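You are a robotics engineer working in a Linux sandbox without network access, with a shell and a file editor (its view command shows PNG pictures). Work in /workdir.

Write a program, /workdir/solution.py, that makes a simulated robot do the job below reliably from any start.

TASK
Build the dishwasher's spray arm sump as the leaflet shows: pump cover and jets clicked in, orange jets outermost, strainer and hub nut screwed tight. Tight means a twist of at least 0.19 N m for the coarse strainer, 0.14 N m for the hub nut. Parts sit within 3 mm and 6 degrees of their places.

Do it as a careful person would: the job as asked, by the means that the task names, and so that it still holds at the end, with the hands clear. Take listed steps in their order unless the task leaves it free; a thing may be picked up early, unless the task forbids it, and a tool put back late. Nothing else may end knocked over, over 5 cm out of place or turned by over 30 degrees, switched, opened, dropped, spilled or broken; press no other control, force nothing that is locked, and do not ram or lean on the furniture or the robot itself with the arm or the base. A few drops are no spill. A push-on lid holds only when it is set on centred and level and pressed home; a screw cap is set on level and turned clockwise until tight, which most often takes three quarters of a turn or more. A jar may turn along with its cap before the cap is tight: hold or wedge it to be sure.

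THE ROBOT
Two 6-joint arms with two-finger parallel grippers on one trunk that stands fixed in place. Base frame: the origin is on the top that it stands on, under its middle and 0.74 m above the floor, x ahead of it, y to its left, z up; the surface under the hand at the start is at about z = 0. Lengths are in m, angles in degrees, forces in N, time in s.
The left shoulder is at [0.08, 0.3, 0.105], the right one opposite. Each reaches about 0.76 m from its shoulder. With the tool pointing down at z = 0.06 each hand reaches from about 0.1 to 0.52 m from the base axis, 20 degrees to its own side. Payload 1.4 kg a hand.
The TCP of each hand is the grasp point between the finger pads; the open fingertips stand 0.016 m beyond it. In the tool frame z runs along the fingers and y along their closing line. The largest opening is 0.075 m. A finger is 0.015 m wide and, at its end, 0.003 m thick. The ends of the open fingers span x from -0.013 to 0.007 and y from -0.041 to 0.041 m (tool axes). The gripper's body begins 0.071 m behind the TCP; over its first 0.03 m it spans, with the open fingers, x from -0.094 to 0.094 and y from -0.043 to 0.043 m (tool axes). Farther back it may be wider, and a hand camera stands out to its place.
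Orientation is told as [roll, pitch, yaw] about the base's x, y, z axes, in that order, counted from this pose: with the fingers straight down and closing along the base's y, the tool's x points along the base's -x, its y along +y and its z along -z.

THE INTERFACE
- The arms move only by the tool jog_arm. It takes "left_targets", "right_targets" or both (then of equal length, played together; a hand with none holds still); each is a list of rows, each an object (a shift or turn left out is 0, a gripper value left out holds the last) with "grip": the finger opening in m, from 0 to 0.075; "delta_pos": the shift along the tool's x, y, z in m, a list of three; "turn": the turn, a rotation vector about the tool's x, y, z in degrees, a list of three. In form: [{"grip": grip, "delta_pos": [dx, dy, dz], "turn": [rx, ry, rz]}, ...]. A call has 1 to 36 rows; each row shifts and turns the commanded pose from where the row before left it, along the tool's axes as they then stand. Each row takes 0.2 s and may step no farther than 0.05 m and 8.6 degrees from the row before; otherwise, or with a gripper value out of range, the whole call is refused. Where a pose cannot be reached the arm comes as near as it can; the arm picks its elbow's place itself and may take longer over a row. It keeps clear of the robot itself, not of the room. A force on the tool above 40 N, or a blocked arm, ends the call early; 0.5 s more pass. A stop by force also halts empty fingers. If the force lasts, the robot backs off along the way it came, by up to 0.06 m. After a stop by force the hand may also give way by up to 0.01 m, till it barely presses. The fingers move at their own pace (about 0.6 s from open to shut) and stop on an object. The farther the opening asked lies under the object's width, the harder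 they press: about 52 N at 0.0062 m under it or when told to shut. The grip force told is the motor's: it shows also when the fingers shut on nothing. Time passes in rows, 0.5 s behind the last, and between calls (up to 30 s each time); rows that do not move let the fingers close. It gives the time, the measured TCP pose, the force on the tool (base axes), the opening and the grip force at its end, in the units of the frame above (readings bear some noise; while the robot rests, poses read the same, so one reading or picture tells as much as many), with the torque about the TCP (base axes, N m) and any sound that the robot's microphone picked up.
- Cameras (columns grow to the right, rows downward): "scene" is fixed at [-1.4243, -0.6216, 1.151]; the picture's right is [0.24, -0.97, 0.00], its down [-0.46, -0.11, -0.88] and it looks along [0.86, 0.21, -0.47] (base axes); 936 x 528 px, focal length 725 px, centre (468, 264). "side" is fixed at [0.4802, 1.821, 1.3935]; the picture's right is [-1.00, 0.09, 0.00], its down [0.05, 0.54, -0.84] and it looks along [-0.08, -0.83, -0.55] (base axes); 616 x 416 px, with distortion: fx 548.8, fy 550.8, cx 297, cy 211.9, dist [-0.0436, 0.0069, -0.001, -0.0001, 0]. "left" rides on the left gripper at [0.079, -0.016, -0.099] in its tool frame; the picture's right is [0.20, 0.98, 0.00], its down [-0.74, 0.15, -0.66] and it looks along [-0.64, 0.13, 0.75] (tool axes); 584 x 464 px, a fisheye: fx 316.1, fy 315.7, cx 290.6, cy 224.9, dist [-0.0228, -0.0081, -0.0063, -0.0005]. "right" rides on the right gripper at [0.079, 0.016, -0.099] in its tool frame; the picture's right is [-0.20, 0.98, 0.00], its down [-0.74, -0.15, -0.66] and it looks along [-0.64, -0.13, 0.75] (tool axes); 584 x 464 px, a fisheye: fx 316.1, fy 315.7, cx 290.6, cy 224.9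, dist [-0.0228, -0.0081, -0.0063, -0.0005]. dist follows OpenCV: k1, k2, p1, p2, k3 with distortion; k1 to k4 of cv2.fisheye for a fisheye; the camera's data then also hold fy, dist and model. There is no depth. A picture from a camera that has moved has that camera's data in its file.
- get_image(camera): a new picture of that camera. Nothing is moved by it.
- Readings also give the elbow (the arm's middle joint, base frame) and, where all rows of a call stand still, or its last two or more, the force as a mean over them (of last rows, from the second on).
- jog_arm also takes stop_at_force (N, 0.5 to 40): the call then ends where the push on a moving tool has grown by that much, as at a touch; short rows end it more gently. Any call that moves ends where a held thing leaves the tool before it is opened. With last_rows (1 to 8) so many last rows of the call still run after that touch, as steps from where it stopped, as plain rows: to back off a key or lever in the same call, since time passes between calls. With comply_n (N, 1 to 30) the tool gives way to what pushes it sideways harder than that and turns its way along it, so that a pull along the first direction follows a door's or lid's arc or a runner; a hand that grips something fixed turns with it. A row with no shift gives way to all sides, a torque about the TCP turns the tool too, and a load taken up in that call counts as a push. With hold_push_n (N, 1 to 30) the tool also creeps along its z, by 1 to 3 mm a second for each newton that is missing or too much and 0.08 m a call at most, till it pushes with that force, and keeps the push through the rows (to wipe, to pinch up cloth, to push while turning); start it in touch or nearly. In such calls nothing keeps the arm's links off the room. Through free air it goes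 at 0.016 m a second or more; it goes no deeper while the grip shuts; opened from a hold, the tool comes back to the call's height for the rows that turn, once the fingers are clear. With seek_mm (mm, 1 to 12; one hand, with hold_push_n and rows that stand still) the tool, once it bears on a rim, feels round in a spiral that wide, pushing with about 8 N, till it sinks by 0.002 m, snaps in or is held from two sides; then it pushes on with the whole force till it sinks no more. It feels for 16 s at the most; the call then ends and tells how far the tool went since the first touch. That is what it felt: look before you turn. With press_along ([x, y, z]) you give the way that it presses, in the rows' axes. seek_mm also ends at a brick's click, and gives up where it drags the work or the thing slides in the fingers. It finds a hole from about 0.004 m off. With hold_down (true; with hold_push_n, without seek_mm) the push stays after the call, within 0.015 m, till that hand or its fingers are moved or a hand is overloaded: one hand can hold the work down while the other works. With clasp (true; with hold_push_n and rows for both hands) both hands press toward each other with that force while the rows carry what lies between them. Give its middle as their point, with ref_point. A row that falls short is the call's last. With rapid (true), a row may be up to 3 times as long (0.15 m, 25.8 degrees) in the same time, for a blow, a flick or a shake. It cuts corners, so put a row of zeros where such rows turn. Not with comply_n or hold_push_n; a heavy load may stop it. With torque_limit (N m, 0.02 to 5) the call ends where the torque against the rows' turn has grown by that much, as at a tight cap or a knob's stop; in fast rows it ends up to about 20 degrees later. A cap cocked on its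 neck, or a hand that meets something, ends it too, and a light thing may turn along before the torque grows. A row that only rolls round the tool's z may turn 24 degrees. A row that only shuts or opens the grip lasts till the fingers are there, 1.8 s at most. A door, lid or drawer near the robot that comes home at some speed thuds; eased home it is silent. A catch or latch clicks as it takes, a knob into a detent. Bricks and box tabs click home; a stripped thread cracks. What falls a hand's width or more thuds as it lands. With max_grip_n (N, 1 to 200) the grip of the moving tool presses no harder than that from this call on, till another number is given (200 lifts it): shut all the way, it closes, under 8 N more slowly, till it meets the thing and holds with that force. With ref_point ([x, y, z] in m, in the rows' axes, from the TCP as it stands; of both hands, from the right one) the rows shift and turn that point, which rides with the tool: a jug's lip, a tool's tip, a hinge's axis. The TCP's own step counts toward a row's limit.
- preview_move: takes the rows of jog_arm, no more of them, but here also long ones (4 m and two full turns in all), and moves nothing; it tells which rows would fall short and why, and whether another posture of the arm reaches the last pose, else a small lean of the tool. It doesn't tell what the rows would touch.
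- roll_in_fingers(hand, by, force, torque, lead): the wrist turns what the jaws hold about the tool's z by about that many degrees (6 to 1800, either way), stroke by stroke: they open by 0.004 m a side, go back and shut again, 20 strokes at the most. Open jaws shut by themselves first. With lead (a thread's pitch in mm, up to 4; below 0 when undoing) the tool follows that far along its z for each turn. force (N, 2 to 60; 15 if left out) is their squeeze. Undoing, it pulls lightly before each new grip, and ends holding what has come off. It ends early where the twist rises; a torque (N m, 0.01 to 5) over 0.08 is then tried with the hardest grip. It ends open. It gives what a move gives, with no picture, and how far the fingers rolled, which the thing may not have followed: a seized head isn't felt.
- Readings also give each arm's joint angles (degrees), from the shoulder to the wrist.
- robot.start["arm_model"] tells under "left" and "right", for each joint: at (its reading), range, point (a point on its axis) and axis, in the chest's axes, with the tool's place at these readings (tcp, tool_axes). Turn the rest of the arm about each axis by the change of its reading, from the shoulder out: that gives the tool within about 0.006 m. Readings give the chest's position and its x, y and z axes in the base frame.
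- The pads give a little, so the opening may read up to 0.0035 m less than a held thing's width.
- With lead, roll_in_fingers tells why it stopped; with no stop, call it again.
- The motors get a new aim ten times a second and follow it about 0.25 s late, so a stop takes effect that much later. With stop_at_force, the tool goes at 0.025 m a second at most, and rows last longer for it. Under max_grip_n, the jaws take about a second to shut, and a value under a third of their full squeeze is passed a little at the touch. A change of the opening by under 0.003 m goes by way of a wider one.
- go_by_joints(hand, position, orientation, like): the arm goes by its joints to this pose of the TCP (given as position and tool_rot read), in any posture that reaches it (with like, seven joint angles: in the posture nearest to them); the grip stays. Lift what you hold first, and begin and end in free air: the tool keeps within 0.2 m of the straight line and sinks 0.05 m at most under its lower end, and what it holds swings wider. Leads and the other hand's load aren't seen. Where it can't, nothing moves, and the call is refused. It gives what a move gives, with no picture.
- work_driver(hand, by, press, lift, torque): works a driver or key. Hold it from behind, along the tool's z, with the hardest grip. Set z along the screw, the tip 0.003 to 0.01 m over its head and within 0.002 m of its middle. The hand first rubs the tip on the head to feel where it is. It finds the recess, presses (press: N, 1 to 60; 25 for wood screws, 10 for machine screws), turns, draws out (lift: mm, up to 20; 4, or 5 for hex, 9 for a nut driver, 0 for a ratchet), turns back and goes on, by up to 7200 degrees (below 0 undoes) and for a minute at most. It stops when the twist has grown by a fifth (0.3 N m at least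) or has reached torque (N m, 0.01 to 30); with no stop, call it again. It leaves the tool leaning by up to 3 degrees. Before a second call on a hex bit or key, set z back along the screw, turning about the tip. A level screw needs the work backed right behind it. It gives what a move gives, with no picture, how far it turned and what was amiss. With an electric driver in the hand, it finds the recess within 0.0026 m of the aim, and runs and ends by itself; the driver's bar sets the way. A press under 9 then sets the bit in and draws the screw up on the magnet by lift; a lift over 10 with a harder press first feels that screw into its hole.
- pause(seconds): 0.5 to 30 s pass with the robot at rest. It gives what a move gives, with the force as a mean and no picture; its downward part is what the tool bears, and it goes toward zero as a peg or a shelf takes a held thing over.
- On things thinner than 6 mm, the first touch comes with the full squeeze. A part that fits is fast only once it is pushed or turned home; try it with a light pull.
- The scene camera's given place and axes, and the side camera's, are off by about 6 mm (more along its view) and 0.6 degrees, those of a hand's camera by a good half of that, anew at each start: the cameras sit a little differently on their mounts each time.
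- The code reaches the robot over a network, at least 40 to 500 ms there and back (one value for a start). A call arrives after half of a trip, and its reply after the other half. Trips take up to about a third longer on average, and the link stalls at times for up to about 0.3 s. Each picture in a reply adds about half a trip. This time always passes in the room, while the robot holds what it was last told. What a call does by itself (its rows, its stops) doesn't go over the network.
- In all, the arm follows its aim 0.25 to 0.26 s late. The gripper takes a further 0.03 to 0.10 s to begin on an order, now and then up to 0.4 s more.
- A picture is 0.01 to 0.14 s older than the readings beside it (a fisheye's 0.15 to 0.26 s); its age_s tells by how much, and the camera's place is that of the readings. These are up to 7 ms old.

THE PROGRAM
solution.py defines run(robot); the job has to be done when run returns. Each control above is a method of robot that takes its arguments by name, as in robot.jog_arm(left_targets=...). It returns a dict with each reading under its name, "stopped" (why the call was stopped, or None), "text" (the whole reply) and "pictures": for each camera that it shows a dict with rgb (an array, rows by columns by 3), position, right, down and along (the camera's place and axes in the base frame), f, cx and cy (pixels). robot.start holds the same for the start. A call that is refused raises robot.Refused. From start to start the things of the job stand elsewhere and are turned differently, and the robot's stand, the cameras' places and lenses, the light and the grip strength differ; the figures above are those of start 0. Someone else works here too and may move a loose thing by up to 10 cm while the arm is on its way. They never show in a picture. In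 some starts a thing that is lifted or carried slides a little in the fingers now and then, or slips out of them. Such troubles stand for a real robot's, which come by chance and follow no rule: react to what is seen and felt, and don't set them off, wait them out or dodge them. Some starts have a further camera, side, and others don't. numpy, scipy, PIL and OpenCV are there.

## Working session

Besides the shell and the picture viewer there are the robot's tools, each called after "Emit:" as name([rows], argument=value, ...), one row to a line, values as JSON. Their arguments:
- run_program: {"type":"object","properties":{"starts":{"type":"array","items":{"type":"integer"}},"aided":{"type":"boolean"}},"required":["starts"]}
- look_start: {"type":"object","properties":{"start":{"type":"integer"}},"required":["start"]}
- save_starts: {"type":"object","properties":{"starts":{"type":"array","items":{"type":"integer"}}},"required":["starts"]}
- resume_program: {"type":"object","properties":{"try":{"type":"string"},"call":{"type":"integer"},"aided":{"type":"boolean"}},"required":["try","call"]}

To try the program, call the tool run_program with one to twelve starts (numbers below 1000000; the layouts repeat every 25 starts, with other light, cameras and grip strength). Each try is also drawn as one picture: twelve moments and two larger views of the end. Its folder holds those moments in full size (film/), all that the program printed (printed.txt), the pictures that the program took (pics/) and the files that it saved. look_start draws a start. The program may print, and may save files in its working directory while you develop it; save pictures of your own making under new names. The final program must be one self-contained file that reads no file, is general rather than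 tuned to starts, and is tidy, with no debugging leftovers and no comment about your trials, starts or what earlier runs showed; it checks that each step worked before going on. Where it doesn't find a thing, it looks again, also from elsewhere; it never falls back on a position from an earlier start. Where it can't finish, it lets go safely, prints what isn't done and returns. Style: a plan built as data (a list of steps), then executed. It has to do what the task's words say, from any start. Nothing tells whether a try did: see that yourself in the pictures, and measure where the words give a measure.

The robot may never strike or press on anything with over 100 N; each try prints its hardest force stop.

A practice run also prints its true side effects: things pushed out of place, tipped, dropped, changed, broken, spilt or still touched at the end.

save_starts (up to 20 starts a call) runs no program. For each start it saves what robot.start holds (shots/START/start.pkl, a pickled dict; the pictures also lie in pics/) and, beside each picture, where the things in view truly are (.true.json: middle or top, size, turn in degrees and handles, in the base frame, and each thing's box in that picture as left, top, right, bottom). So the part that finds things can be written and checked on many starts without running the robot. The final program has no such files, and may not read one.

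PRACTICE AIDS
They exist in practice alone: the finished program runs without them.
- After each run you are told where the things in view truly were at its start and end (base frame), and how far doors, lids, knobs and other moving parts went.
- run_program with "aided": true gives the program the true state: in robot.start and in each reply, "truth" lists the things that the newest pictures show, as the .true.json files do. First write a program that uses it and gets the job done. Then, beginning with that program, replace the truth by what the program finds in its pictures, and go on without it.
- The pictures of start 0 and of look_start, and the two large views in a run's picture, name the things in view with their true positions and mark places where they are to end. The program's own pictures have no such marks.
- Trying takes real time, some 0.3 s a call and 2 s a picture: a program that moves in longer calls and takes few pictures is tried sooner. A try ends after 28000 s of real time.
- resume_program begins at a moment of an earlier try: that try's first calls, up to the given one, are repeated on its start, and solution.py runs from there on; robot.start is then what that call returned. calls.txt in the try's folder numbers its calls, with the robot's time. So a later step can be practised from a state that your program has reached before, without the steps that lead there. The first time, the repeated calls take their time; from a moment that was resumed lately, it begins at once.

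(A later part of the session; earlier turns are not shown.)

```bash
cd /workdir; cat src/l_hand* src/k_bench*
```

```text
from k_bench import *  # DEV


# ---------------------------------------------------------------- handling parts

BACK = frame(-Z * 0.03)
STROKE, RUN_UP, WRIST_FRICTION = -180, 4, 0.13


class Hand:
    """Rates grasps, and picks up, carries, pushes, turns and lets go of parts."""

    def __init__(self, arm, bench):
        self.arm, self.bench = arm, bench
        self.grasped, self.misses, self.daring = None, [], 0

    # -- what the hand can do

    def rate(self, tools, pinch, room, rise=0):
        """How well the hand fits at each of these poses; minus infinity where it does not."""
        _, first, copies = np.unique(np.rint(tools.reshape(-1, 16) * 1e4).astype(int), axis=0,
                                     return_index=True, return_inverse=True)
        poses = tools.reshape(-1, 4, 4)[first]
        slack = np.min([self.arm.chain.slack(each)
                        for each in (poses, poses @ BACK, shifted(poses, Z * rise))], axis=0)
        fits = (slack > pinch.slack - self.daring) & (poses[:, 2, 2] < -0.3)
        poses, opened, shut = poses[fits], self.arm.points(pinch.opening), self.arm.points(pinch.width)
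        ends = [points[points[:, 2] > TIP - 0.012] for points in (opened, shut)]
        tips = room.clearance(poses, np.vstack(ends))
        body = np.minimum(room.clearance(poses, opened[opened[:, 2] <= TIP - 0.012]),
                          room.clearance(poses @ BACK, opened))
        ease = np.minimum(body, 13) + np.minimum(tips, 6) + np.interp(slack[fits], (0, SLACK, 14), (-16, 2.5, 7))
        upright = -poses[:, 2, 2] - np.abs(poses[:, 2, 1])
        score = np.full(len(fits), -np.inf)
        for miss in self.misses:
            near = np.linalg.norm(poses[:, :3, 3] - miss[:3, 3], axis=1) < 0.025
            ease -= 20 * (near & ((poses[:, :3, :3] * miss[:3, :3]).sum((1, 2)) > 2.8))
        clear = (tips >= 0) & (body >= max(2 - self.daring / 2, 0))
        score[fits] = np.where(clear, np.maximum(20 + ease + 12 * upright, 1), -np.inf)
        return score[copies.ravel()].reshape(tools.shape[:-2])

    def stroke(self, tools, pinch, room, pivot, degrees):
        """By how many of so many degrees the hand can turn about an upright axis from each pose."""
        count = int(np.ceil(abs(degrees) / 15))
        turns = np.array([turn_about(pivot, Z * angle) for angle in np.linspace(0, degrees, count + 1)[1:]])
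        fits = np.isfinite(self.rate(turns[:, None] @ tools, pinch, room))
        return np.cumprod(fits, axis=0).sum(0) * abs(degrees) / count

    # -- moving

    def go(self, poses, **options):
        done = self.arm.follow(poses, **options)
        self.check_grip()
        if not done:
            raise Trouble("the arm was stopped: " + (self.arm.reply["stopped"] or "it would meet itself"))

    def move(self, goal, step=0.01, **options):
        self.go(straight(self.arm.pose, goal, step), **options)

    def check_grip(self):
        bench, thing = self.bench, self.bench.held
        if thing and self.arm.opening < bench.pinch.width - 0.006:
            bench.held = None
            raise Trouble(f"the {thing.kind.name} has left the fingers")

    def settle(self, goal, point, within):
        """Creeps to a goal near by, till the readings put a point of the hand there, or nearly."""
        for attempt in range(8):
            miss = self.arm.miss(goal, point, within)
            say('  miss', miss * np.repeat(within, (2, 1, 2, 1)) * [1000, 1000, 1000, 1, 1, 1], 'way', self.arm.way, 'fr', self.arm.friction * 10)  # DEV
            if np.abs(miss).max() < 1.15 ** attempt:
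                return True
            self.arm.nudge(goal, point, within)
            self.check_grip()
            if self.arm.strained():
                self.arm.ease()
                return False
        return False

    def travel(self, goal, opening=None):
        arm, bench = self.arm, self.bench
        points = arm.points(opening)
        if bench.held:
            points = np.vstack([points, carry(bench.hold, np.vstack(bench.held.kind.pieces))])
        path = arm.route(goal, bench.room(), points)
        if path is None:
            raise Trouble("there is no clear way for the hand")
        self.go(path, grip=opening)

    # -- handling

    def see(self, thing, view, shift, yaw):
        if not self.bench.sight(thing, view, shift, yaw):
            raise Trouble(f"the {thing.kind.name} is not where it was")

    def grasp(self, thing, pinch, tool, rung=6):
        """Goes to a part, looks where it is by now, and shuts the jaws on it.
        A grasp that fails is shunned afterwards."""
        arm, bench = self.arm, self.bench
        say('grasp', thing.kind.name, 'width', pinch.width * 1000, 'tool z', (thing.pose @ tool)[:3, 2] * 100, 'joints', arm.chain.solve(thing.pose @ tool))  # DEV
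        self.misses.append(thing.pose @ tool)
        ladder = arm.ladder(thing.pose @ tool @ BACK)
        self.travel(ladder[min(len(ladder) - 1, rung)], pinch.opening)
        view = bench.look(thing)
        bench.check_unmoved(view, thing)
        self.see(thing, view, 0.004, 4)
        if rung:
            self.move(thing.pose @ tool @ frame(-Z * 0.022), 0.015)
            self.see(thing, bench.look(thing), 0.002, 2)
        self.settle(thing.pose @ tool @ frame(-Z * 0.018), Z * TIP, (0.002, 0.006, 3, 4))
        self.move(thing.pose @ tool @ frame(-Z * 0.004), 0.005)
        self.shut(thing, pinch, tool)
        self.misses.pop()

    def shut(self, thing, pinch, tool):
        """Brings the fingers round a part and shuts them."""
        arm, bench = self.arm, self.bench
        for _ in range(2):
            bench.sight(thing, bench.look(thing), 0.001, 1, 0.0005)
            if self.settle(thing.pose @ tool, Z * TIP, (0.0015, 0.0012, 2, 3)):
                break
            self.move(arm.pose @ frame(-Z * 0.008), 0.004, free=False)
            self.settle(thing.pose @ tool @ frame(-Z * 0.01), Z * TIP, (0.0015, 0.003, 2, 3))
        else:
            raise Trouble(f"the fingers do not get round the {thing.kind.name}")
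        arm.grip(0, thing.kind.squeeze)
        if not -0.005 < arm.opening - pinch.width < 0.003:
            arm.grip(pinch.opening)
            raise Trouble(f"the jaws have not shut on the {thing.kind.name}")
        self.grasped = thing.pose
        bench.take(thing, pinch, tool[:3, 1])

    def pick(self, thing, pinch, tool):
        self.grasp(thing, pinch, tool)
        thing.placed = False
        self.move(shifted(self.arm.pose, Z * 0.015), 0.006, free=False)
        self.bench.look()

    def lay(self, pose, wary=True):
        """Sets the held part down on the table or the board. A way that fails is shunned afterwards."""
        arm, bench = self.arm, self.bench
        self.misses.append(pose @ inverse(bench.hold))
        self.travel(shifted(pose, Z * 0.03) @ inverse(bench.hold))
        if wary:
            bench.check_unmoved(bench.look())
        self.move(shifted(pose, Z * 0.008) @ inverse(bench.hold), 0.006)
        bench.look()
        for height in (0.004, -0.001):
            arm.nudge(shifted(pose, Z * height) @ inverse(bench.hold), bench.hold[:3, 3], (0.004, 0.001, 2, 6),
                      free=height > 0)
        self.let_go()
        self.misses.pop()

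    def seek(self, force):
        """Feels round for the hole under the held part, and presses the part into it."""
        arm = self.arm
        down = -arm.pose[2, :3]
        if arm.send([], rest=10, hold_push_n=force, press_along=down.tolist(), seek_mm=3):
            arm.lost_aim()
            if arm.follow(straight(arm.pose, shifted(arm.pose, -Z * 0.005), 0.002), free=False, stop_at_force=1):
                arm.aim = arm.solve(shifted(arm.pose, -Z * 0.012))
        self.check_grip()

    def orbit(self, pivot, degrees, step=5, sink=0):
        """The poses of the hand as it turns about an upright axis."""
        start = shifted(self.arm.pose, -Z * sink)
        return [turn_about(pivot, Z * angle) @ start
                for angle in np.linspace(0, degrees, int(abs(degrees) / step) + 2)]

    def twist(self, pivot, degrees, torque):
        """Screws the held part on by up to so many degrees. Tells if it has come tight.

        The hand turns fast while the thread runs free, and else creeps. The part is tight when the
        twist beyond the wrist's friction is well over the torque, or stays over it as the hand goes on.
        """
        arm, path = self.arm, self.orbit(pivot, degrees, 2, 0.003)
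        done = straining = 0
        while done < len(path) - 1:
            ahead = 2 if straining == 0 else 1
            self.go(path[done + 1:done + ahead + 1], free=False, rest=2)
            done += ahead
            twist = arm.torque[2] - WRIST_FRICTION
            say('   TW cmd', bearing(path[min(done, len(path) - 1)][:3, 1]), 'got', bearing(arm.pose[:3, 1]), 'Tz', float(arm.torque[2]), 'w', arm.opening * 1000)  # DEV
            straining = straining + 1 if twist > 0.8 * torque else 0
            if twist > 2.2 * torque or (straining > 20 and twist > 1.3 * torque):
                return True
            if not straining and done < len(path) - 1:
                if arm.follow(path[:done:-2][::-1], free=False, torque_limit=0.2):
                    done = len(path)
                else:
                    done = int(np.argmin([gap(arm.pose, pose)[1] for pose in path]))
                self.check_grip()
                say('  TW stroke', degrees, 'Tz', float(arm.torque[2]), 'left', gap(arm.pose, path[-1])[1], 'z', (arm.pose @ self.bench.hold)[2, 3] * 1000)  # DEV
        return False

    def release(self):
        arm, bench = self.arm, self.bench
        bench.held.pose, bench.held = arm.pose @ bench.hold, None
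        arm.drift.shaken(0.001)
        arm.ease(0.8)
        arm.grip(bench.pinch.opening)

    def let_go(self):
        """Opens the jaws and draws them back, as far as the joints allow."""
        self.release()
        start, *path = self.arm.pose, *straight(self.arm.pose, self.arm.pose @ BACK, 0.008)
        self.go([start] + [pose for pose in path if self.arm.chain.within(self.arm.solve(pose)) > 0])

    def push(self, thing, tool, degrees):
        """Swings a thing round its upright axis, by a touch of the fingertips from the side."""
        arm, bench, run_up = self.arm, self.bench, RUN_UP * np.sign(degrees)

        def tool_at(angle):
            return turn_about(thing.middle, Z * angle) @ thing.pose @ tool

        self.travel(arm.ladder(tool_at(-run_up))[:3][-1], POKE.opening)
        bench.sight(thing, bench.look(), 0.001, 1)
        self.move(tool_at(-run_up), 0.005)
        self.settle(tool_at(-run_up), Z * TIP, (0.002, 0.002, 3, 4))
        self.go([tool_at(angle) for angle in np.linspace(-run_up, degrees, int(abs(degrees) / 2) + 5)[1:]])
        self.settle(tool_at(degrees), Z * TIP, (0.002, 0.003, 3, 4))
        self.move(tool_at(degrees - run_up), 0.004)

    def wind_back(self, pivot, degrees, pinch, tool):
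        """Takes a fresh hold of a round part, so many degrees back from where the hand has turned it."""
        thing = self.bench.held
        self.release()
        thing.stand(pivot, bearing(self.grasped[:3, 0]))
        end = thing.pose @ tool
        self.go([turn_about(pivot, Z * angle) @ end for angle in np.linspace(degrees, 0, int(abs(degrees) / 7) + 2)])
        self.shut(thing, pinch, tool)
from j_finding import *  # DEV


# ---------------------------------------------------------------- keeping track of things

LOOSE = [SCREEN, SPRAY_ARM, CUP, BOTTLE, FILTER, COVER, STRAINER, IMPELLER, VALVE, NUT, WASHER,
         *[BLUE_JET] * 4, *[ORANGE_JET] * 2]


class Bench:
    """The things on the table and the one in the hand, as the hand's camera has seen them."""

    def __init__(self, arm, robot):
        self.arm, self.robot = arm, Thing(robot, np.eye(4), True)
        self.things = [self.robot] + [Thing(kind, np.eye(4), True) for kind in (TUB, JIG, BEHIND)]
        self.held = self.pinch = self.hold = self.first_hold = None
        self.located, self.suspects, self.match = False, [], Match(None, 0, 0, None)

    def one(self, kind):
        return next(thing for thing in self.things if thing.kind is kind)

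    def loose(self):
        return [thing for thing in self.things if not thing.placed and thing is not self.held]

    def jets(self):
        return [thing for thing in self.things if thing.kind in (BLUE_JET, ORANGE_JET) and thing.placed]

    def solids(self, *without):
        return [thing.solid for thing in self.things if thing not in (*without, self.held)]

    def screens(self, *without):
        return [(Group(self.solids(self.one(BEHIND), *without)), np.eye(4))]

    def room(self, *without):
        return Room(self.solids(*without))

    def put(self, thing, pose):
        for jet in self.jets() if thing.kind is SPRAY_ARM else ():
            jet.pose = pose @ inverse(thing.pose) @ jet.pose
        thing.pose = pose

    # -- the hand and what it holds

    def look(self, *unsure):
        """Takes a picture, and from it learns how the held part sits and where the hand is."""
        arm, view = self.arm, self.arm.picture()
        if self.held:
            self.see_hold(view)
            view.free = view.beside(carry(self.hold, piece) for piece in self.held.kind.pieces)
        view.pose = arm.pose @ arm.mount
        before, match = arm.pose, Match(np.eye(4), 0, 0, 0)  # DEV
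        if self.located:
            marks = [thing for thing in self.things if thing not in (*unsure, self.held)
                     and (thing.kind.snug if thing.placed else thing.kind.pinches and not self.held)]
            scene = Group([thing.solid for thing in marks], self.solids(*marks))
            match = self.match = search(view, scene, np.eye(4), 1.5 * arm.drift.ways(), keep=2)
            if match.count > 30 and match.support > (0.4 if match.count > 100 else 0.5):
                arm.correct(inverse(match.pose) @ arm.pose, match.spread)
        view.pose = arm.pose @ arm.mount
        if self.held:
            self.held.pose = arm.pose @ self.hold
        n = devlog.view(view, self, match)  # DEV
        say('  look', n, match.support, int(match.count), 'moved', (arm.pose - before)[:3, 3] * 1000, spin_of(arm.pose @ inverse(before)), 'resid', (inverse(match.pose) @ before - arm.pose)[:3, 3] * 1000, devlog.truth(arm, self.held))  # DEV
        return view

    def take(self, thing, pinch, closing):
        """The jaws have shut on a part; they have centred it and turned it square to the pads."""
        hold = inverse(self.arm.pose) @ thing.pose
        centre = carry(hold, pinch.centre)
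        hold = shifted(turn_about(centre, swing(hold[:3, :3] @ closing, Y)) @ hold, -Y * centre[1])
        self.held, self.pinch, self.hold, self.first_hold = thing, pinch, hold, hold

    def see_hold(self, view):
        """Sees how the part sits in the fingers. It takes clear signs to believe that it has slid."""
        shape, centre = self.held.kind.shape, carry(self.first_hold, self.pinch.centre)
        others = [(Group(self.solids()), inverse(self.arm.pose))]
        first = self.first_hold
        match = refine([view], shape, first, freedom(centre, (0.001, 0.0004, 0.001), 0.5), others)
        for turn, gain, support in ((1.5, 3, 0.5), (12, 6, 0.62)):
            slid = search(view, shape, first, freedom(centre, (0.006, 0.0006, 0.006), (1, turn, 1)), others)
            if slid.count > 1.15 * match.count + gain and slid.support > max(match.support, support):
                match, self.first_hold = slid, slid.pose
                say('  SLID', turn, (slid.pose - first)[:3, 3] * 1000, spin_of(slid.pose @ inverse(first)))  # DEV
        if match.support < 0.25:
            ways = freedom(centre, (0.005, 0.001, 0.005), (4, 6, 4))
            slid = max((search(view, shape, turn_about(centre, Y * angle) @ first, ways, others, keep=2)
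                        for angle in range(-75, 76, 15)), key=merit)
            if slid.count > 2 * match.count + 10 and slid.support > 0.46:
                match, self.first_hold = slid, slid.pose
                say('  SLID', 'far', (slid.pose - first)[:3, 3] * 1000, spin_of(slid.pose @ inverse(first)))  # DEV
        say('  hold', match.support, int(match.count), slid.support, int(slid.count), 'centre', carry(match.pose, self.pinch.centre) * 1000, 'turn', spin_of(match.pose @ inverse(self.first_hold)))  # DEV
        if match.support > 0.3:
            self.hold = match.pose

    # -- the things

    def sight(self, thing, view, shift, yaw, rise=0.001):
        """Brings a thing's pose up to date, if the view shows it within these bounds."""
        tilt = 0.2 if angle_between(thing.pose[:3, 2], Z) < 3 else 1.5
        ways = np.vstack([freedom(thing.middle, (shift, shift, rise), (tilt, tilt, yaw)),
                          self.arm.drift.ways()])
        match = search(view, thing.kind.shape, thing.pose, ways, self.screens(thing))
        say('  sight', thing.kind.name, match.support, int(match.count), 'by', (carry(match.pose, thing.kind.middle) - thing.middle) * 1000, spin_of(match.pose @ inverse(thing.pose)), 'at', carry(match.pose, thing.kind.middle) * 1000, devlog.truth(self.arm, thing))  # DEV
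        seen = match.support > 0.4 and match.count > 10
        if seen:
            self.put(thing, match.pose)
        return seen

    def check_unmoved(self, view, *without):
        """Makes sure that the sump and the loose things in view are where they were last seen."""
        if self.match.support < 0.28 and self.match.count > 100 * self.match.support:
            raise Trouble("the sump has been moved")
        for thing in self.loose():
            if thing not in (*without, *self.suspects) and np.linalg.norm(thing.middle - view.eye) < 0.3:
                ways = freedom(thing.middle, 0.003, 1)
                match = refine([view], *thing.solid, ways, self.screens(thing), (6, 3, 1.5))
                if match.support < 0.2 and match.count > 30 * match.support:
                    self.suspects.append(thing)
                    say('  unmoved?', thing.kind.name, match.support, match.count, thing.middle * 1000)  # DEV
                    raise Trouble(f"the {thing.kind.name} has been moved")

    def locate_sump(self, view):
        """Finds the sump, with all that is built into it, wherever the latest view shows it."""
        last = self.one(TUB).pose
        into, stays = inverse(last), (self.robot, self.one(BEHIND) if self.located else None)
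        built = [thing for thing in self.things if thing.placed and thing not in stays]
        sump = Group(*([(thing.kind.shape, into @ thing.pose) for thing in built if thing.kind.snug == snug]
                       for snug in (True, False)))
        pose = find_sump(view, sump, self.arm.drift.ways(), last if self.located else None)
        if pose is not None and pose is not last:
            for thing in built:
                thing.pose = pose @ into @ thing.pose
            self.arm.drift.shaken(0.003)
            self.located = True
        return pose is not None

    def confirm(self, thing, views):
        """Tells if several views together show a thing where it was, and brings it up to date."""
        others = self.screens(thing)
        match = refine(best_views(views, thing.kind, thing.pose, others), *thing.solid,
                       freedom(thing.middle, 0.002, 2), others)
        say('  confirm', thing.kind.name, match.support, int(match.count), (carry(match.pose, thing.kind.middle) - thing.middle) * 1000)  # DEV
        if match.support > 0.54 and match.count > 20:
            self.put(thing, match.pose)
            return True
        return False

    def missing(self):
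        kinds = list(LOOSE)
        for thing in self.things:
            if thing.kind in kinds:
                kinds.remove(thing.kind)
        return kinds

    def floor(self, top):
        """How high each cell of the grid lies, up to the top; below zero where no part can be fetched."""
        self.robot.pose = screw(self.arm.drift.state[:6])
        floor = np.minimum(Room([thing.solid for thing in self.things if thing.placed]).height(GRID), top)
        barred = Room([self.robot.solid, self.one(BEHIND).solid]).height(GRID) > 0
        return np.where(barred | (np.linalg.norm(GRID - self.arm.chain.base, axis=-1) > 0.68), -MM, floor)

    def find_one(self, kind, views, floor, unmasked=(), perched=False):
        known = Group([thing.solid for thing in self.things if thing is not self.held and not (
            thing.placed and thing.kind in (self.robot.kind, JIG, BEHIND, *unmasked))]).pieces()
        pose = find(views, kind, floor, known, self.screens(), perched)
        if pose is not None:
            self.things.append(Thing(kind, pose))
            say('   ', devlog.truth(self.arm, self.things[-1], True))  # DEV
        return pose is not None

    def find_near(self, kind, spot, views):
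        near = np.linalg.norm((GRID - spot)[..., :2], axis=-1) < 0.1
        return self.find_one(kind, views, np.where(near, self.floor(BOARD * MM), -MM))

    def find_beside_sump(self, views):
        floor = self.floor(BOARD * MM)
        for kind in self.missing():
            self.find_one(kind, views, floor)

    def find_in_sump(self, views):
        """Looks for what is missing in the tub and on what is built, lying there or else perched."""
        for kind in self.missing():
            for perched, top in ((False, 1), (False, RIM * MM), (True, RIM * MM)) if kind.pinches else ():
                if self.find_one(kind, views, self.floor(top), (TUB, SCREEN, SPRAY_ARM), perched):
                    break

    def find_turn(self, thing, view):
        """Finds how far a placed thing has swung round on its axis. Tells if the view shows it."""
        ways = np.vstack([freedom(thing.middle, 0.001, (0.2, 0.2, 5)), self.arm.drift.ways()])
        match = max((refine([view], thing.kind.shape, turn_about(thing.middle, Z * yaw) @ thing.pose, ways,
                            self.screens(thing, *self.jets()), (8, 6, 4, 3, 2, 1.5))
                     for yaw in range(-90, 90, 6)), key=merit)
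        say('  turn', match.support, int(match.count), bearing(match.pose[:3, 0]), devlog.truth(self.arm, thing))  # DEV
        seen = match.support > 0.4 and match.count > 40
        if seen:
            yaw = bearing(match.pose[:3, 0]) - bearing(thing.pose[:3, 0])
            self.put(thing, turn_about(thing.middle, Z * yaw) @ thing.pose)
        return seen
```

```bash
cd /workdir; cat src/f_arm* src/e_chain*
```

```text
from h_room import *  # DEV
from e_chain import *  # DEV
import devlog  # DEV


SLACK = 5


class Trouble(Exception):
    """A step has not worked."""


class Drift:
    """A Kalman filter for how far the hand truly lies from where its motors read it.

    The error is a twist, made up of the arm's mounting and, for each joint, an offset, a wave over
    its travel, a sag, its backlash and a remainder that is forgotten as the joint moves on.
    """

    MOUNTING = [0.008, 0.012, 0.003, *np.radians([0.4, 0.4, 1.5])]
    PER_JOINT = np.radians([1.2, 0.7, 0.7, 0.5, 0.1, 0.22])

    def __init__(self, chain, joints):
        self.chain, self.joints, self.play = chain, joints, np.zeros(6)
        spread = np.append(self.MOUNTING, np.repeat(self.PER_JOINT, 6))
        self.state, self.covariance = np.zeros(len(spread)), np.diag(spread ** 2)
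        self.state[-12:-6] = np.radians([-0.12, 0, 0, -0.08, -0.12, -0.08])

    def effects(self, joints, play):
        pose, points, axes = self.chain.posture(joints)
        twists = np.hstack([np.cross(points, axes), axes]).T
        lever = np.cross(points[4] - points, -Z)
        angles = np.radians(joints)
        terms = (1, np.sin(angles), np.cos(angles), (lever * axes).sum(1) / 0.3, play, 1)
        return np.hstack([np.eye(6)] + [twists * term for term in terms])

    def error(self, joints, play=None):
        return screw(self.effects(joints, self.play if play is None else play) @ self.state)

    def ways(self):
        effects = self.effects(self.joints, self.play)
        floor = freedom(self.chain.pose(self.joints)[:3, 3], 0.0007, 0.15)
        return np.linalg.cholesky(effects @ self.covariance @ effects.T + floor.T @ floor).T

    def moved(self, joints):
        change, self.joints = joints - self.joints, joints
        self.play = np.clip(self.play + change / 0.15, -1, 1)
        kept = np.ones(len(self.state))
        kept[-6:] = np.exp(-(np.abs(change) + 0.3 * np.abs(change).max() + 0.2) / 20)
        self.state *= kept
        self.covariance *= np.outer(kept, kept)
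        self.covariance += np.diag(1 - kept ** 2) * self.PER_JOINT[-1] ** 2

    def shaken(self, by):
        """A push may have shifted the board, which all is measured from."""
        self.covariance[:6, :6] += np.diag(np.array([by, by, 0, 0, 0, by]) ** 2)

    def observe(self, error, ways):
        ways = np.vstack([ways, freedom(self.chain.pose(self.joints)[:3, 3], 0.0003, 0.08)])
        effects = self.effects(self.joints, self.play)
        spread = effects @ self.covariance @ effects.T + ways.T @ ways
        gain = np.linalg.solve(spread, effects @ self.covariance).T
        self.state += gain @ (twist_of(error) - effects @ self.state)
        self.covariance -= gain @ spread @ gain.T
        self.covariance = (self.covariance + self.covariance.T) / 2


class Arm:
    """Moves one arm to true poses, making up for its joints' friction and its readings' error."""

    ROW_SHIFT, ROW_TURN, ROWS = 0.048, 8.4, 36
    GIVE = np.degrees(1 / np.array([80, 80, 80, 10, 10, 10]))

    def __init__(self, robot, side):
        self.robot, self.side = robot, side
        self.chain = Chain(robot.start["arm_model"][side], robot.start["chest position"])
        self.drift = Drift(self.chain, self.chain.home)
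        self.snaps, self.cramped = 0, False
        self.read(robot.start)
        self.lost_aim()
        self.friction = np.array([0.45, 1.0, 0.9, 0.9, 0.7, 1.0])
        self.given_mount = inverse(self.chain.pose(self.joints)) @ camera_pose(robot.start["pictures"][side])
        self.mount = self.given_mount

    # -- what the arm knows about itself

    def read(self, reply):
        self.note(tool_reading(reply, self.side))
        self.opening = reply[self.side + "_gripper_width"]
        self.force = np.array(reply.get(self.side + "_mean force", reply[self.side + "_contact_force"]))
        self.torque = np.array(reply[self.side + "_wrist_torque"])
        self.reply = reply
        self.listen(reply)

    def listen(self, reply):
        """Counts the parts that have snapped in, less those that have popped out again."""
        heard = reply.get("text", "").partition("heard:")[2].partition("\n")[0]
        self.snaps += heard.count("snap") - heard.count("pop")

    def note(self, read_pose):
        self.joints = self.chain.solve(read_pose)
        self.drift.moved(self.joints)
        self.reckon()

    def reckon(self):
        self.pose = self.drift.error(self.joints) @ self.chain.pose(self.joints)

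    def correct(self, true_pose, ways):
        self.drift.observe(true_pose @ inverse(self.chain.pose(self.joints)), ways)
        self.reckon()

    def solve(self, goal):
        """The joint readings at which the hand truly is at the goal."""
        joints = self.chain.solve(goal)
        for _ in range(3):
            joints = self.chain.solve(inverse(self.drift.error(joints)) @ goal)
        return joints

    def points(self, opening=None):
        return hand_points(self.side, round((self.opening if opening is None else opening) / MM))

    def picture(self):
        """A new view in the tool's frame, with the gripper masked."""
        reply = self.robot.get_image(camera=self.side)
        self.truth = reply.get("truth")  # DEV
        view = View(reply["pictures"][self.side])
        self.listen(reply)
        self.note(view.pose @ inverse(self.given_mount))
        view.pose = self.mount
        view.free = view.beside(gripper_pieces(round(self.opening / MM)))
        return view

    def find_mount(self, picture):
        """Finds how the camera sits on the hand, from the fingers' outline."""
        view = View(picture)
        view.pose = self.given_mount
        match = search(view, finger_shape(self.opening), np.eye(4), freedom(view.eye, 0.004, 0.3))
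        if match.support > 0.55:
            self.mount = inverse(match.pose) @ self.given_mount
        return match.support > 0.55

    # -- moving

    def send(self, aims, grip=None, rest=0, **options):
        """Commands a run of joint aims, at least one row for each. Tells if nothing stopped it."""
        rows, pose = [], self.chain.pose(self.aim)
        for aim in aims:
            start, end = pose, self.chain.pose(aim)
            distance, angle = gap(start, end)
            count = int(max(distance / self.ROW_SHIFT, angle / self.ROW_TURN)) + 1
            for index in range(count):
                before, pose = pose, between(start, end, (index + 1) / count)
                step = inverse(before) @ pose
                rows.append({"delta_pos": step[:3, 3].tolist(), "turn": spin_of(step).tolist()})
            self.aim = aim
        rows += [{} for _ in range(rest)]
        if grip is not None:
            rows[0]["grip"] = float(np.clip(grip, 0, OPEN))
        for first in range(0, len(rows), self.ROWS):
            targets = {self.side + "_targets": rows[first:first + self.ROWS]}
            self.read(self.robot.jog_arm(**targets, **options))
            devlog.call(self, options)  # DEV
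            self.cramped = "would meet the robot's body" in self.reply["text"]
            if self.reply["stopped"] or self.cramped:
                self.lost_aim()
                return False
        return True

    def lost_aim(self):
        """After the robot has moved by itself, the command is best taken to be the reading."""
        self.aim, self.way = self.joints.copy(), np.zeros(6)

    def drive(self, targets, grip=None, rest=1, free=True, **options):
        """Leads the joints through targets, each pulled ahead by as much as its friction takes.

        A joint that turns back is pulled by a little less, so that it rather stops short. In free
        air, where a joint comes to rest tells how far ahead of it the command truly is.
        """
        first, edge = self.joints, self.aim - self.joints
        aims, anchor, aim, way = [], first, self.aim, self.way
        for joints in self.chain.clip(targets):
            moving = np.abs(joints - anchor) > 0.05
            way, anchor = np.where(moving, np.sign(joints - anchor), way), np.where(moving, joints, anchor)
            aim = np.where(moving, joints + way * self.friction * np.where(way == self.way, 1, 0.75), aim)
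            aims.append(aim)
        turned, self.way = way * self.way < 0, way
        if not self.send(aims, grip, rest, **options):
            return False
        if free and not self.strained():
            moved, lag, led = self.joints - first, self.aim - self.joints, anchor != first
            taken = (lag - edge) * way / 2
            learn = turned & ((moved * way > 0.04) | (taken > self.friction)) & (np.abs(anchor - first).max() < 15)
            self.friction = np.clip(self.friction + 0.3 * (taken - self.friction) * learn, 0.2, 1.6)
            strayed = ~led & (np.abs(moved) > 0.2)
            self.way = np.where(strayed, np.sign(moved), way)
            lag = np.where(led | strayed, self.way * (self.friction - 0.15 * (np.abs(moved) < 0.04)), lag)
            self.aim = self.joints + np.clip(lag, -self.friction, self.friction)
        return True

    def strained(self):
        """Tells if the force is more than the joints' friction can account for."""
        return np.linalg.norm(self.force) > 16

    def follow(self, poses, **options):
        targets = self.chain.clip(np.array([self.solve(pose) for pose in poses]))
        short = [gap(self.drift.error(joints) @ self.chain.pose(joints), pose)[0]
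                 for joints, pose in zip(targets, poses)]
        if short[-1] > 0.03 or max(short) > 0.06:
            raise Trouble("the arm cannot reach that far")
        return self.drive(targets, **options)

    def miss(self, goal, point, within):
        """How far a point of the hand and its turn are from the goal, in shares of what may be."""
        error = np.append(carry(goal, point) - carry(self.pose, point), spin_of(goal @ inverse(self.pose)))
        return error / np.repeat(within, (2, 1, 2, 1))

    def nudge(self, goal, point, within, **options):
        """A short move by the few joints that are surest to get a point of the hand to the goal."""
        _, points, axes = self.chain.posture(self.joints)
        shifts = np.cross(axes, carry(self.pose, point) - points) * np.radians(1)
        effects = np.hstack([shifts, axes]) / np.repeat(within, (2, 1, 2, 1))
        miss, choices = self.miss(goal, point, within), []
        for used in np.array(list(product((0, 1), repeat=6))[1:]):
            slopes = effects * used[:, None]
            change = np.linalg.solve(slopes @ slopes.T + 0.01 * np.eye(6), slopes @ miss)
            doubt = self.friction * np.where(change * self.way > 0, 0.12, 0.4)
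            cost = ((miss - change @ slopes) ** 2).sum() + ((slopes * doubt[:, None]) ** 2).sum()
            spare = self.chain.within(self.joints + change)
            if spare > 1.5:
                choices.append((cost + max(0, 8 - spare) ** 2 / 4, change))
        _, change = min(choices, key=lambda choice: choice[0], default=(0, np.zeros(6)))
        count = int(np.linalg.norm(change @ shifts) / 0.002) + 1
        return self.drive(np.linspace(self.joints, self.joints + change, count + 1)[1:], **options)

    def lean_on(self, point, force):
        """Pulls each joint as far past its aim as a force through this point bends it."""
        _, points, axes = self.chain.posture(self.joints)
        bent = (np.cross(point - points, force) * axes).sum(1) * self.GIVE
        return self.send(np.linspace(self.aim, self.aim + bent, 7)[1:], rest=2)

    def ease(self, keep=0):
        """Takes the aim back toward where the joints stand, so that the hand presses on nothing.
        It may keep a share of the pull that friction takes, to be sure not to pull the other way."""
        lag = np.clip(self.aim - self.joints, -keep * self.friction, keep * self.friction)
        self.send(np.linspace(self.aim, self.joints + lag, 3)[1:])
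        self.way = np.zeros(6)

    def grip(self, opening, force=200):
        self.send([], opening, rest=1, max_grip_n=force)

    def ladder(self, pose, top=0.3):
        """Poses a centimetre apart straight above this one, leaning or edging outward where they must."""
        joints = self.chain.solve(pose)
        tip, outward, as_read = carry(pose, Z * TIP), heading(joints[0]), inverse(self.drift.error(joints))
        leaning = np.array([turn_about(tip, np.cross(outward, Z) * lean) @ pose for lean in range(0, 70, 2)])

        def slack(poses):
            return np.minimum(self.chain.slack(poses), self.chain.slack(as_read @ poses) + SLACK / 2)

        rungs, wanted = [pose], min(SLACK, slack(pose))
        for _ in np.arange(0.01, top - tip[2], 0.01):
            for edge in (0, 0.005, 0.01, 0.016):
                higher = shifted(leaning, Z * 0.01 + outward * edge)
                fits = slack(higher) >= wanted
                if fits.any():
                    break
            else:
                break
            leaning = higher[fits.argmax():]
            rungs.append(leaning[0])
        return np.array(rungs)

    def sweep(self, start, end, step, turn):
        """The poses after the start when all joints go evenly to the end. By the wall the arm
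        swings away before it stretches."""
        stations, joints = [self.chain.solve(start), self.chain.solve(end)], []
        room = self.chain.off_wall(self.chain.posture(np.linspace(*stations, 9))[1])
        if room.min() < min(0.01, room[0], room[-1]):
            nearer, farther = sorted(stations, key=lambda station: station[0])
            stations.insert(1, np.append(farther[0], nearer[1:]))
        for first, last in zip(stations, stations[1:]):
            poses = self.chain.pose(np.linspace(first, last, 9))
            distance, angle = np.max([gap(*pair) for pair in zip(poses, poses[1:])], axis=0) * 8
            joints += [*np.linspace(first, last, int(max(distance / step, angle / turn)) + 2)[1:]]
        return self.chain.pose(np.array(joints))

    def overhead(self, joints):
        """The way straight up and then across to a posture high above all things."""
        up = self.ladder(self.pose, 0.23)
        return [*up[:0:-3][::-1], *self.sweep(up[-1], self.chain.pose(np.array(joints, float)), 0.04, 7)]

    def route(self, goal, room, points):
        """A way up, across and down to the goal that keeps the points clear, or None.
        It has some headroom if it can, and is no higher than that takes."""
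        ladders = [self.ladder(self.pose), self.ladder(goal)]
        tips = [carry(ladder, Z[None] * TIP)[:, 0, 2] for ladder in ladders]
        margins = (0.03, 20), (0.015, 20), (0, 20), (0, 13), (0, 6)
        for (headroom, wanted), height in product(margins, np.arange(0, 0.31, 0.01)):
            def clear(poses):
                return room.clearance(shifted(poses, -Z * headroom), points).min() >= wanted

            up, down = (ladder[:np.searchsorted(tip, height) + 1] for ladder, tip in zip(ladders, tips))
            if clear(np.array([up[-1], down[-1]])) and clear(self.sweep(up[-1], down[-1], 0.012, 3)):
                across = self.sweep(up[-1], down[-1], 0.035, 7)
                return [*up[:0:-3][::-1], up[-1], *across, down[-1], *down[:-1:2][::-1]]
        return None


def straight(start, goal, step):
    distance, angle = gap(start, goal)
    count = int(max(distance / step, angle / 6)) + 1
    return [between(start, goal, (index + 1) / count) for index in range(count)]
from d_matching import *  # DEV


# ---------------------------------------------------------------- kinematics

JOINTS = [0, 1, 3, 4, 5, 6]
FINGERS_DOWN = np.diag([-1.0, 1, -1])
WALL = -0.73
BULGES = np.array([(87, 17, -109, 60), (-44, 0, -140, 90), *product((-10, -65), (-35, 35), [-75], [76])]) * MM


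def tool_reading(reply, side):
    turn = Rotation.from_euler("xyz", reply[side + "_tool_rot"], degrees=True)
    return frame(reply[side + "_position"], turn.as_matrix() @ FINGERS_DOWN)


class Chain:
    """An arm's six joints in degrees: facing, shoulder, elbow and the wrist's pitch, side, roll."""

    def __init__(self, model, chest):
        points = np.array(model["point"])[JOINTS] + chest
        axes = unit(np.array(model["axis"])[JOINTS])
        tool_axes = Rotation.from_matrix(np.array(model["tool_axes"]).T).as_matrix()
        tool = frame(np.add(model["tcp"], chest), tool_axes)
        points[4] = points[5] + axes[5] * ((points[4] - points[5]) @ axes[5])
        self.base, self.wrist = points[0] * [1, 1, 0], carry(inverse(tool), points[4])
        self.shoulder = np.array([np.hypot(*(points[1] - points[0])[:2]), points[1, 2]])
        self.links = np.linalg.norm(np.diff(points[1:5], axis=0), axis=1)
        self.home = self.solve(tool)
        sense = np.sign((self.posture(self.home)[2] * axes).sum(1))
        travel = np.array(model["range"])[JOINTS].T - np.array(model["at"])[JOINTS]
        self.low, self.high = np.sort(self.home + sense * travel, axis=0)
        self.low[2] = max(self.low[2], 8)

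    def posture(self, joints):
        """The tool's pose, and a point on each joint's axis with its direction."""
        facing, side, roll = joints[..., 0], joints[..., 4], joints[..., 5]
        slopes = np.cumsum(joints[..., 1:4], axis=-1)
        out, across = heading(facing), heading(facing + 90)
        point = self.base + out * self.shoulder[0] + Z * self.shoulder[1]
        points = [self.base + 0 * out, point]
        for length, slope in zip(self.links, np.radians(np.moveaxis(slopes, -1, 0))[..., None]):
            points.append(points[-1] + length * (out * np.sin(slope) + Z * np.cos(slope)))
        pitched = about(2, facing) @ about(1, slopes[..., 2] - 180)
        rotation = pitched @ about(0, side) @ about(2, roll) @ FINGERS_DOWN
        axes = [Z + 0 * out, across, across, across, pitched[..., 0], -rotation[..., 2]]
        pose = frame(points[-1] - rotation @ self.wrist, rotation)
        return pose, np.stack([*points, points[-1]], axis=-2), np.stack(axes, axis=-2)

    def pose(self, joints):
        return self.posture(joints)[0]

    def solve(self, pose):
        """The joints for a pose, whatever their limits."""
        wrist = pose[..., :3, :3] @ self.wrist + pose[..., :3, 3] - self.base
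        facing = bearing(wrist)
        turn = about(2, -facing) @ pose[..., :3, :3] @ FINGERS_DOWN
        pitch = np.arctan2(turn[..., 0, 2], turn[..., 2, 2])
        side = -np.arcsin(np.clip(turn[..., 1, 2], -1, 1))
        roll = np.arctan2(turn[..., 1, 0], turn[..., 1, 1])
        upper, fore, last = self.links
        out = np.hypot(wrist[..., 0], wrist[..., 1]) + last * np.sin(pitch) - self.shoulder[0]
        up = wrist[..., 2] + last * np.cos(pitch) - self.shoulder[1]
        cosine = (out ** 2 + up ** 2 - upper ** 2 - fore ** 2) / (2 * upper * fore)
        bend = np.arccos(np.clip(cosine, -1, 1))
        slope = np.arctan2(out, up) - np.arctan2(fore * np.sin(bend), upper + fore * np.cos(bend))
        rest = np.degrees([slope, bend, pitch + np.pi - slope - bend, side, roll])
        return np.stack([facing, *rest], axis=-1)

    def within(self, joints):
        """How many degrees these joints stay within their limits."""
        return np.minimum(joints - self.low, self.high - joints).min(-1)

    def clip(self, joints):
        """The joints held within their limits. An arm that is too short still points at its goal."""
        bend = np.maximum(self.low[2] + 1.5 - joints[..., 2:3], 0)
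        return np.clip(joints + bend * [0, -0.5, 1, -0.5, 0, 0], self.low + 1.5, self.high - 1.5)

    def off_wall(self, points):
        """How far the wrist keeps from the wall at the table's right end."""
        return (points[..., 3:5, 1] - [0.08, 0.06]).min(-1) - WALL

    def off_itself(self, pose, points):
        """How far the hand's bulges keep from the upper arm and the base, beyond their own room."""
        bulges, upper = carry(pose, BULGES[:, :3]) - points[..., 1:2, :], np.diff(points[..., 1:3, :], axis=-2)
        along = np.clip((bulges * upper).sum(-1, keepdims=True) / self.links[0] ** 2, -0.2, 1)
        return np.minimum((np.linalg.norm(bulges - along * upper, axis=-1) - BULGES[:, 3]).min(-1),
                          np.linalg.norm((points[..., 4, :] - self.base)[..., :2], axis=-1) - 0.12)

    def slack(self, pose):
        """How many degrees a pose stays from the joints' limits and a stretched elbow; 2 mm from the
        wall or the arm itself count as one."""
        joints = self.solve(pose)
        pose, points, _ = self.posture(joints)
        room = np.minimum(self.off_wall(points), self.off_itself(pose, points))
        return np.min([self.within(joints), joints[..., 2] / 2.5 - 1, room / 0.002], axis=0)
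```

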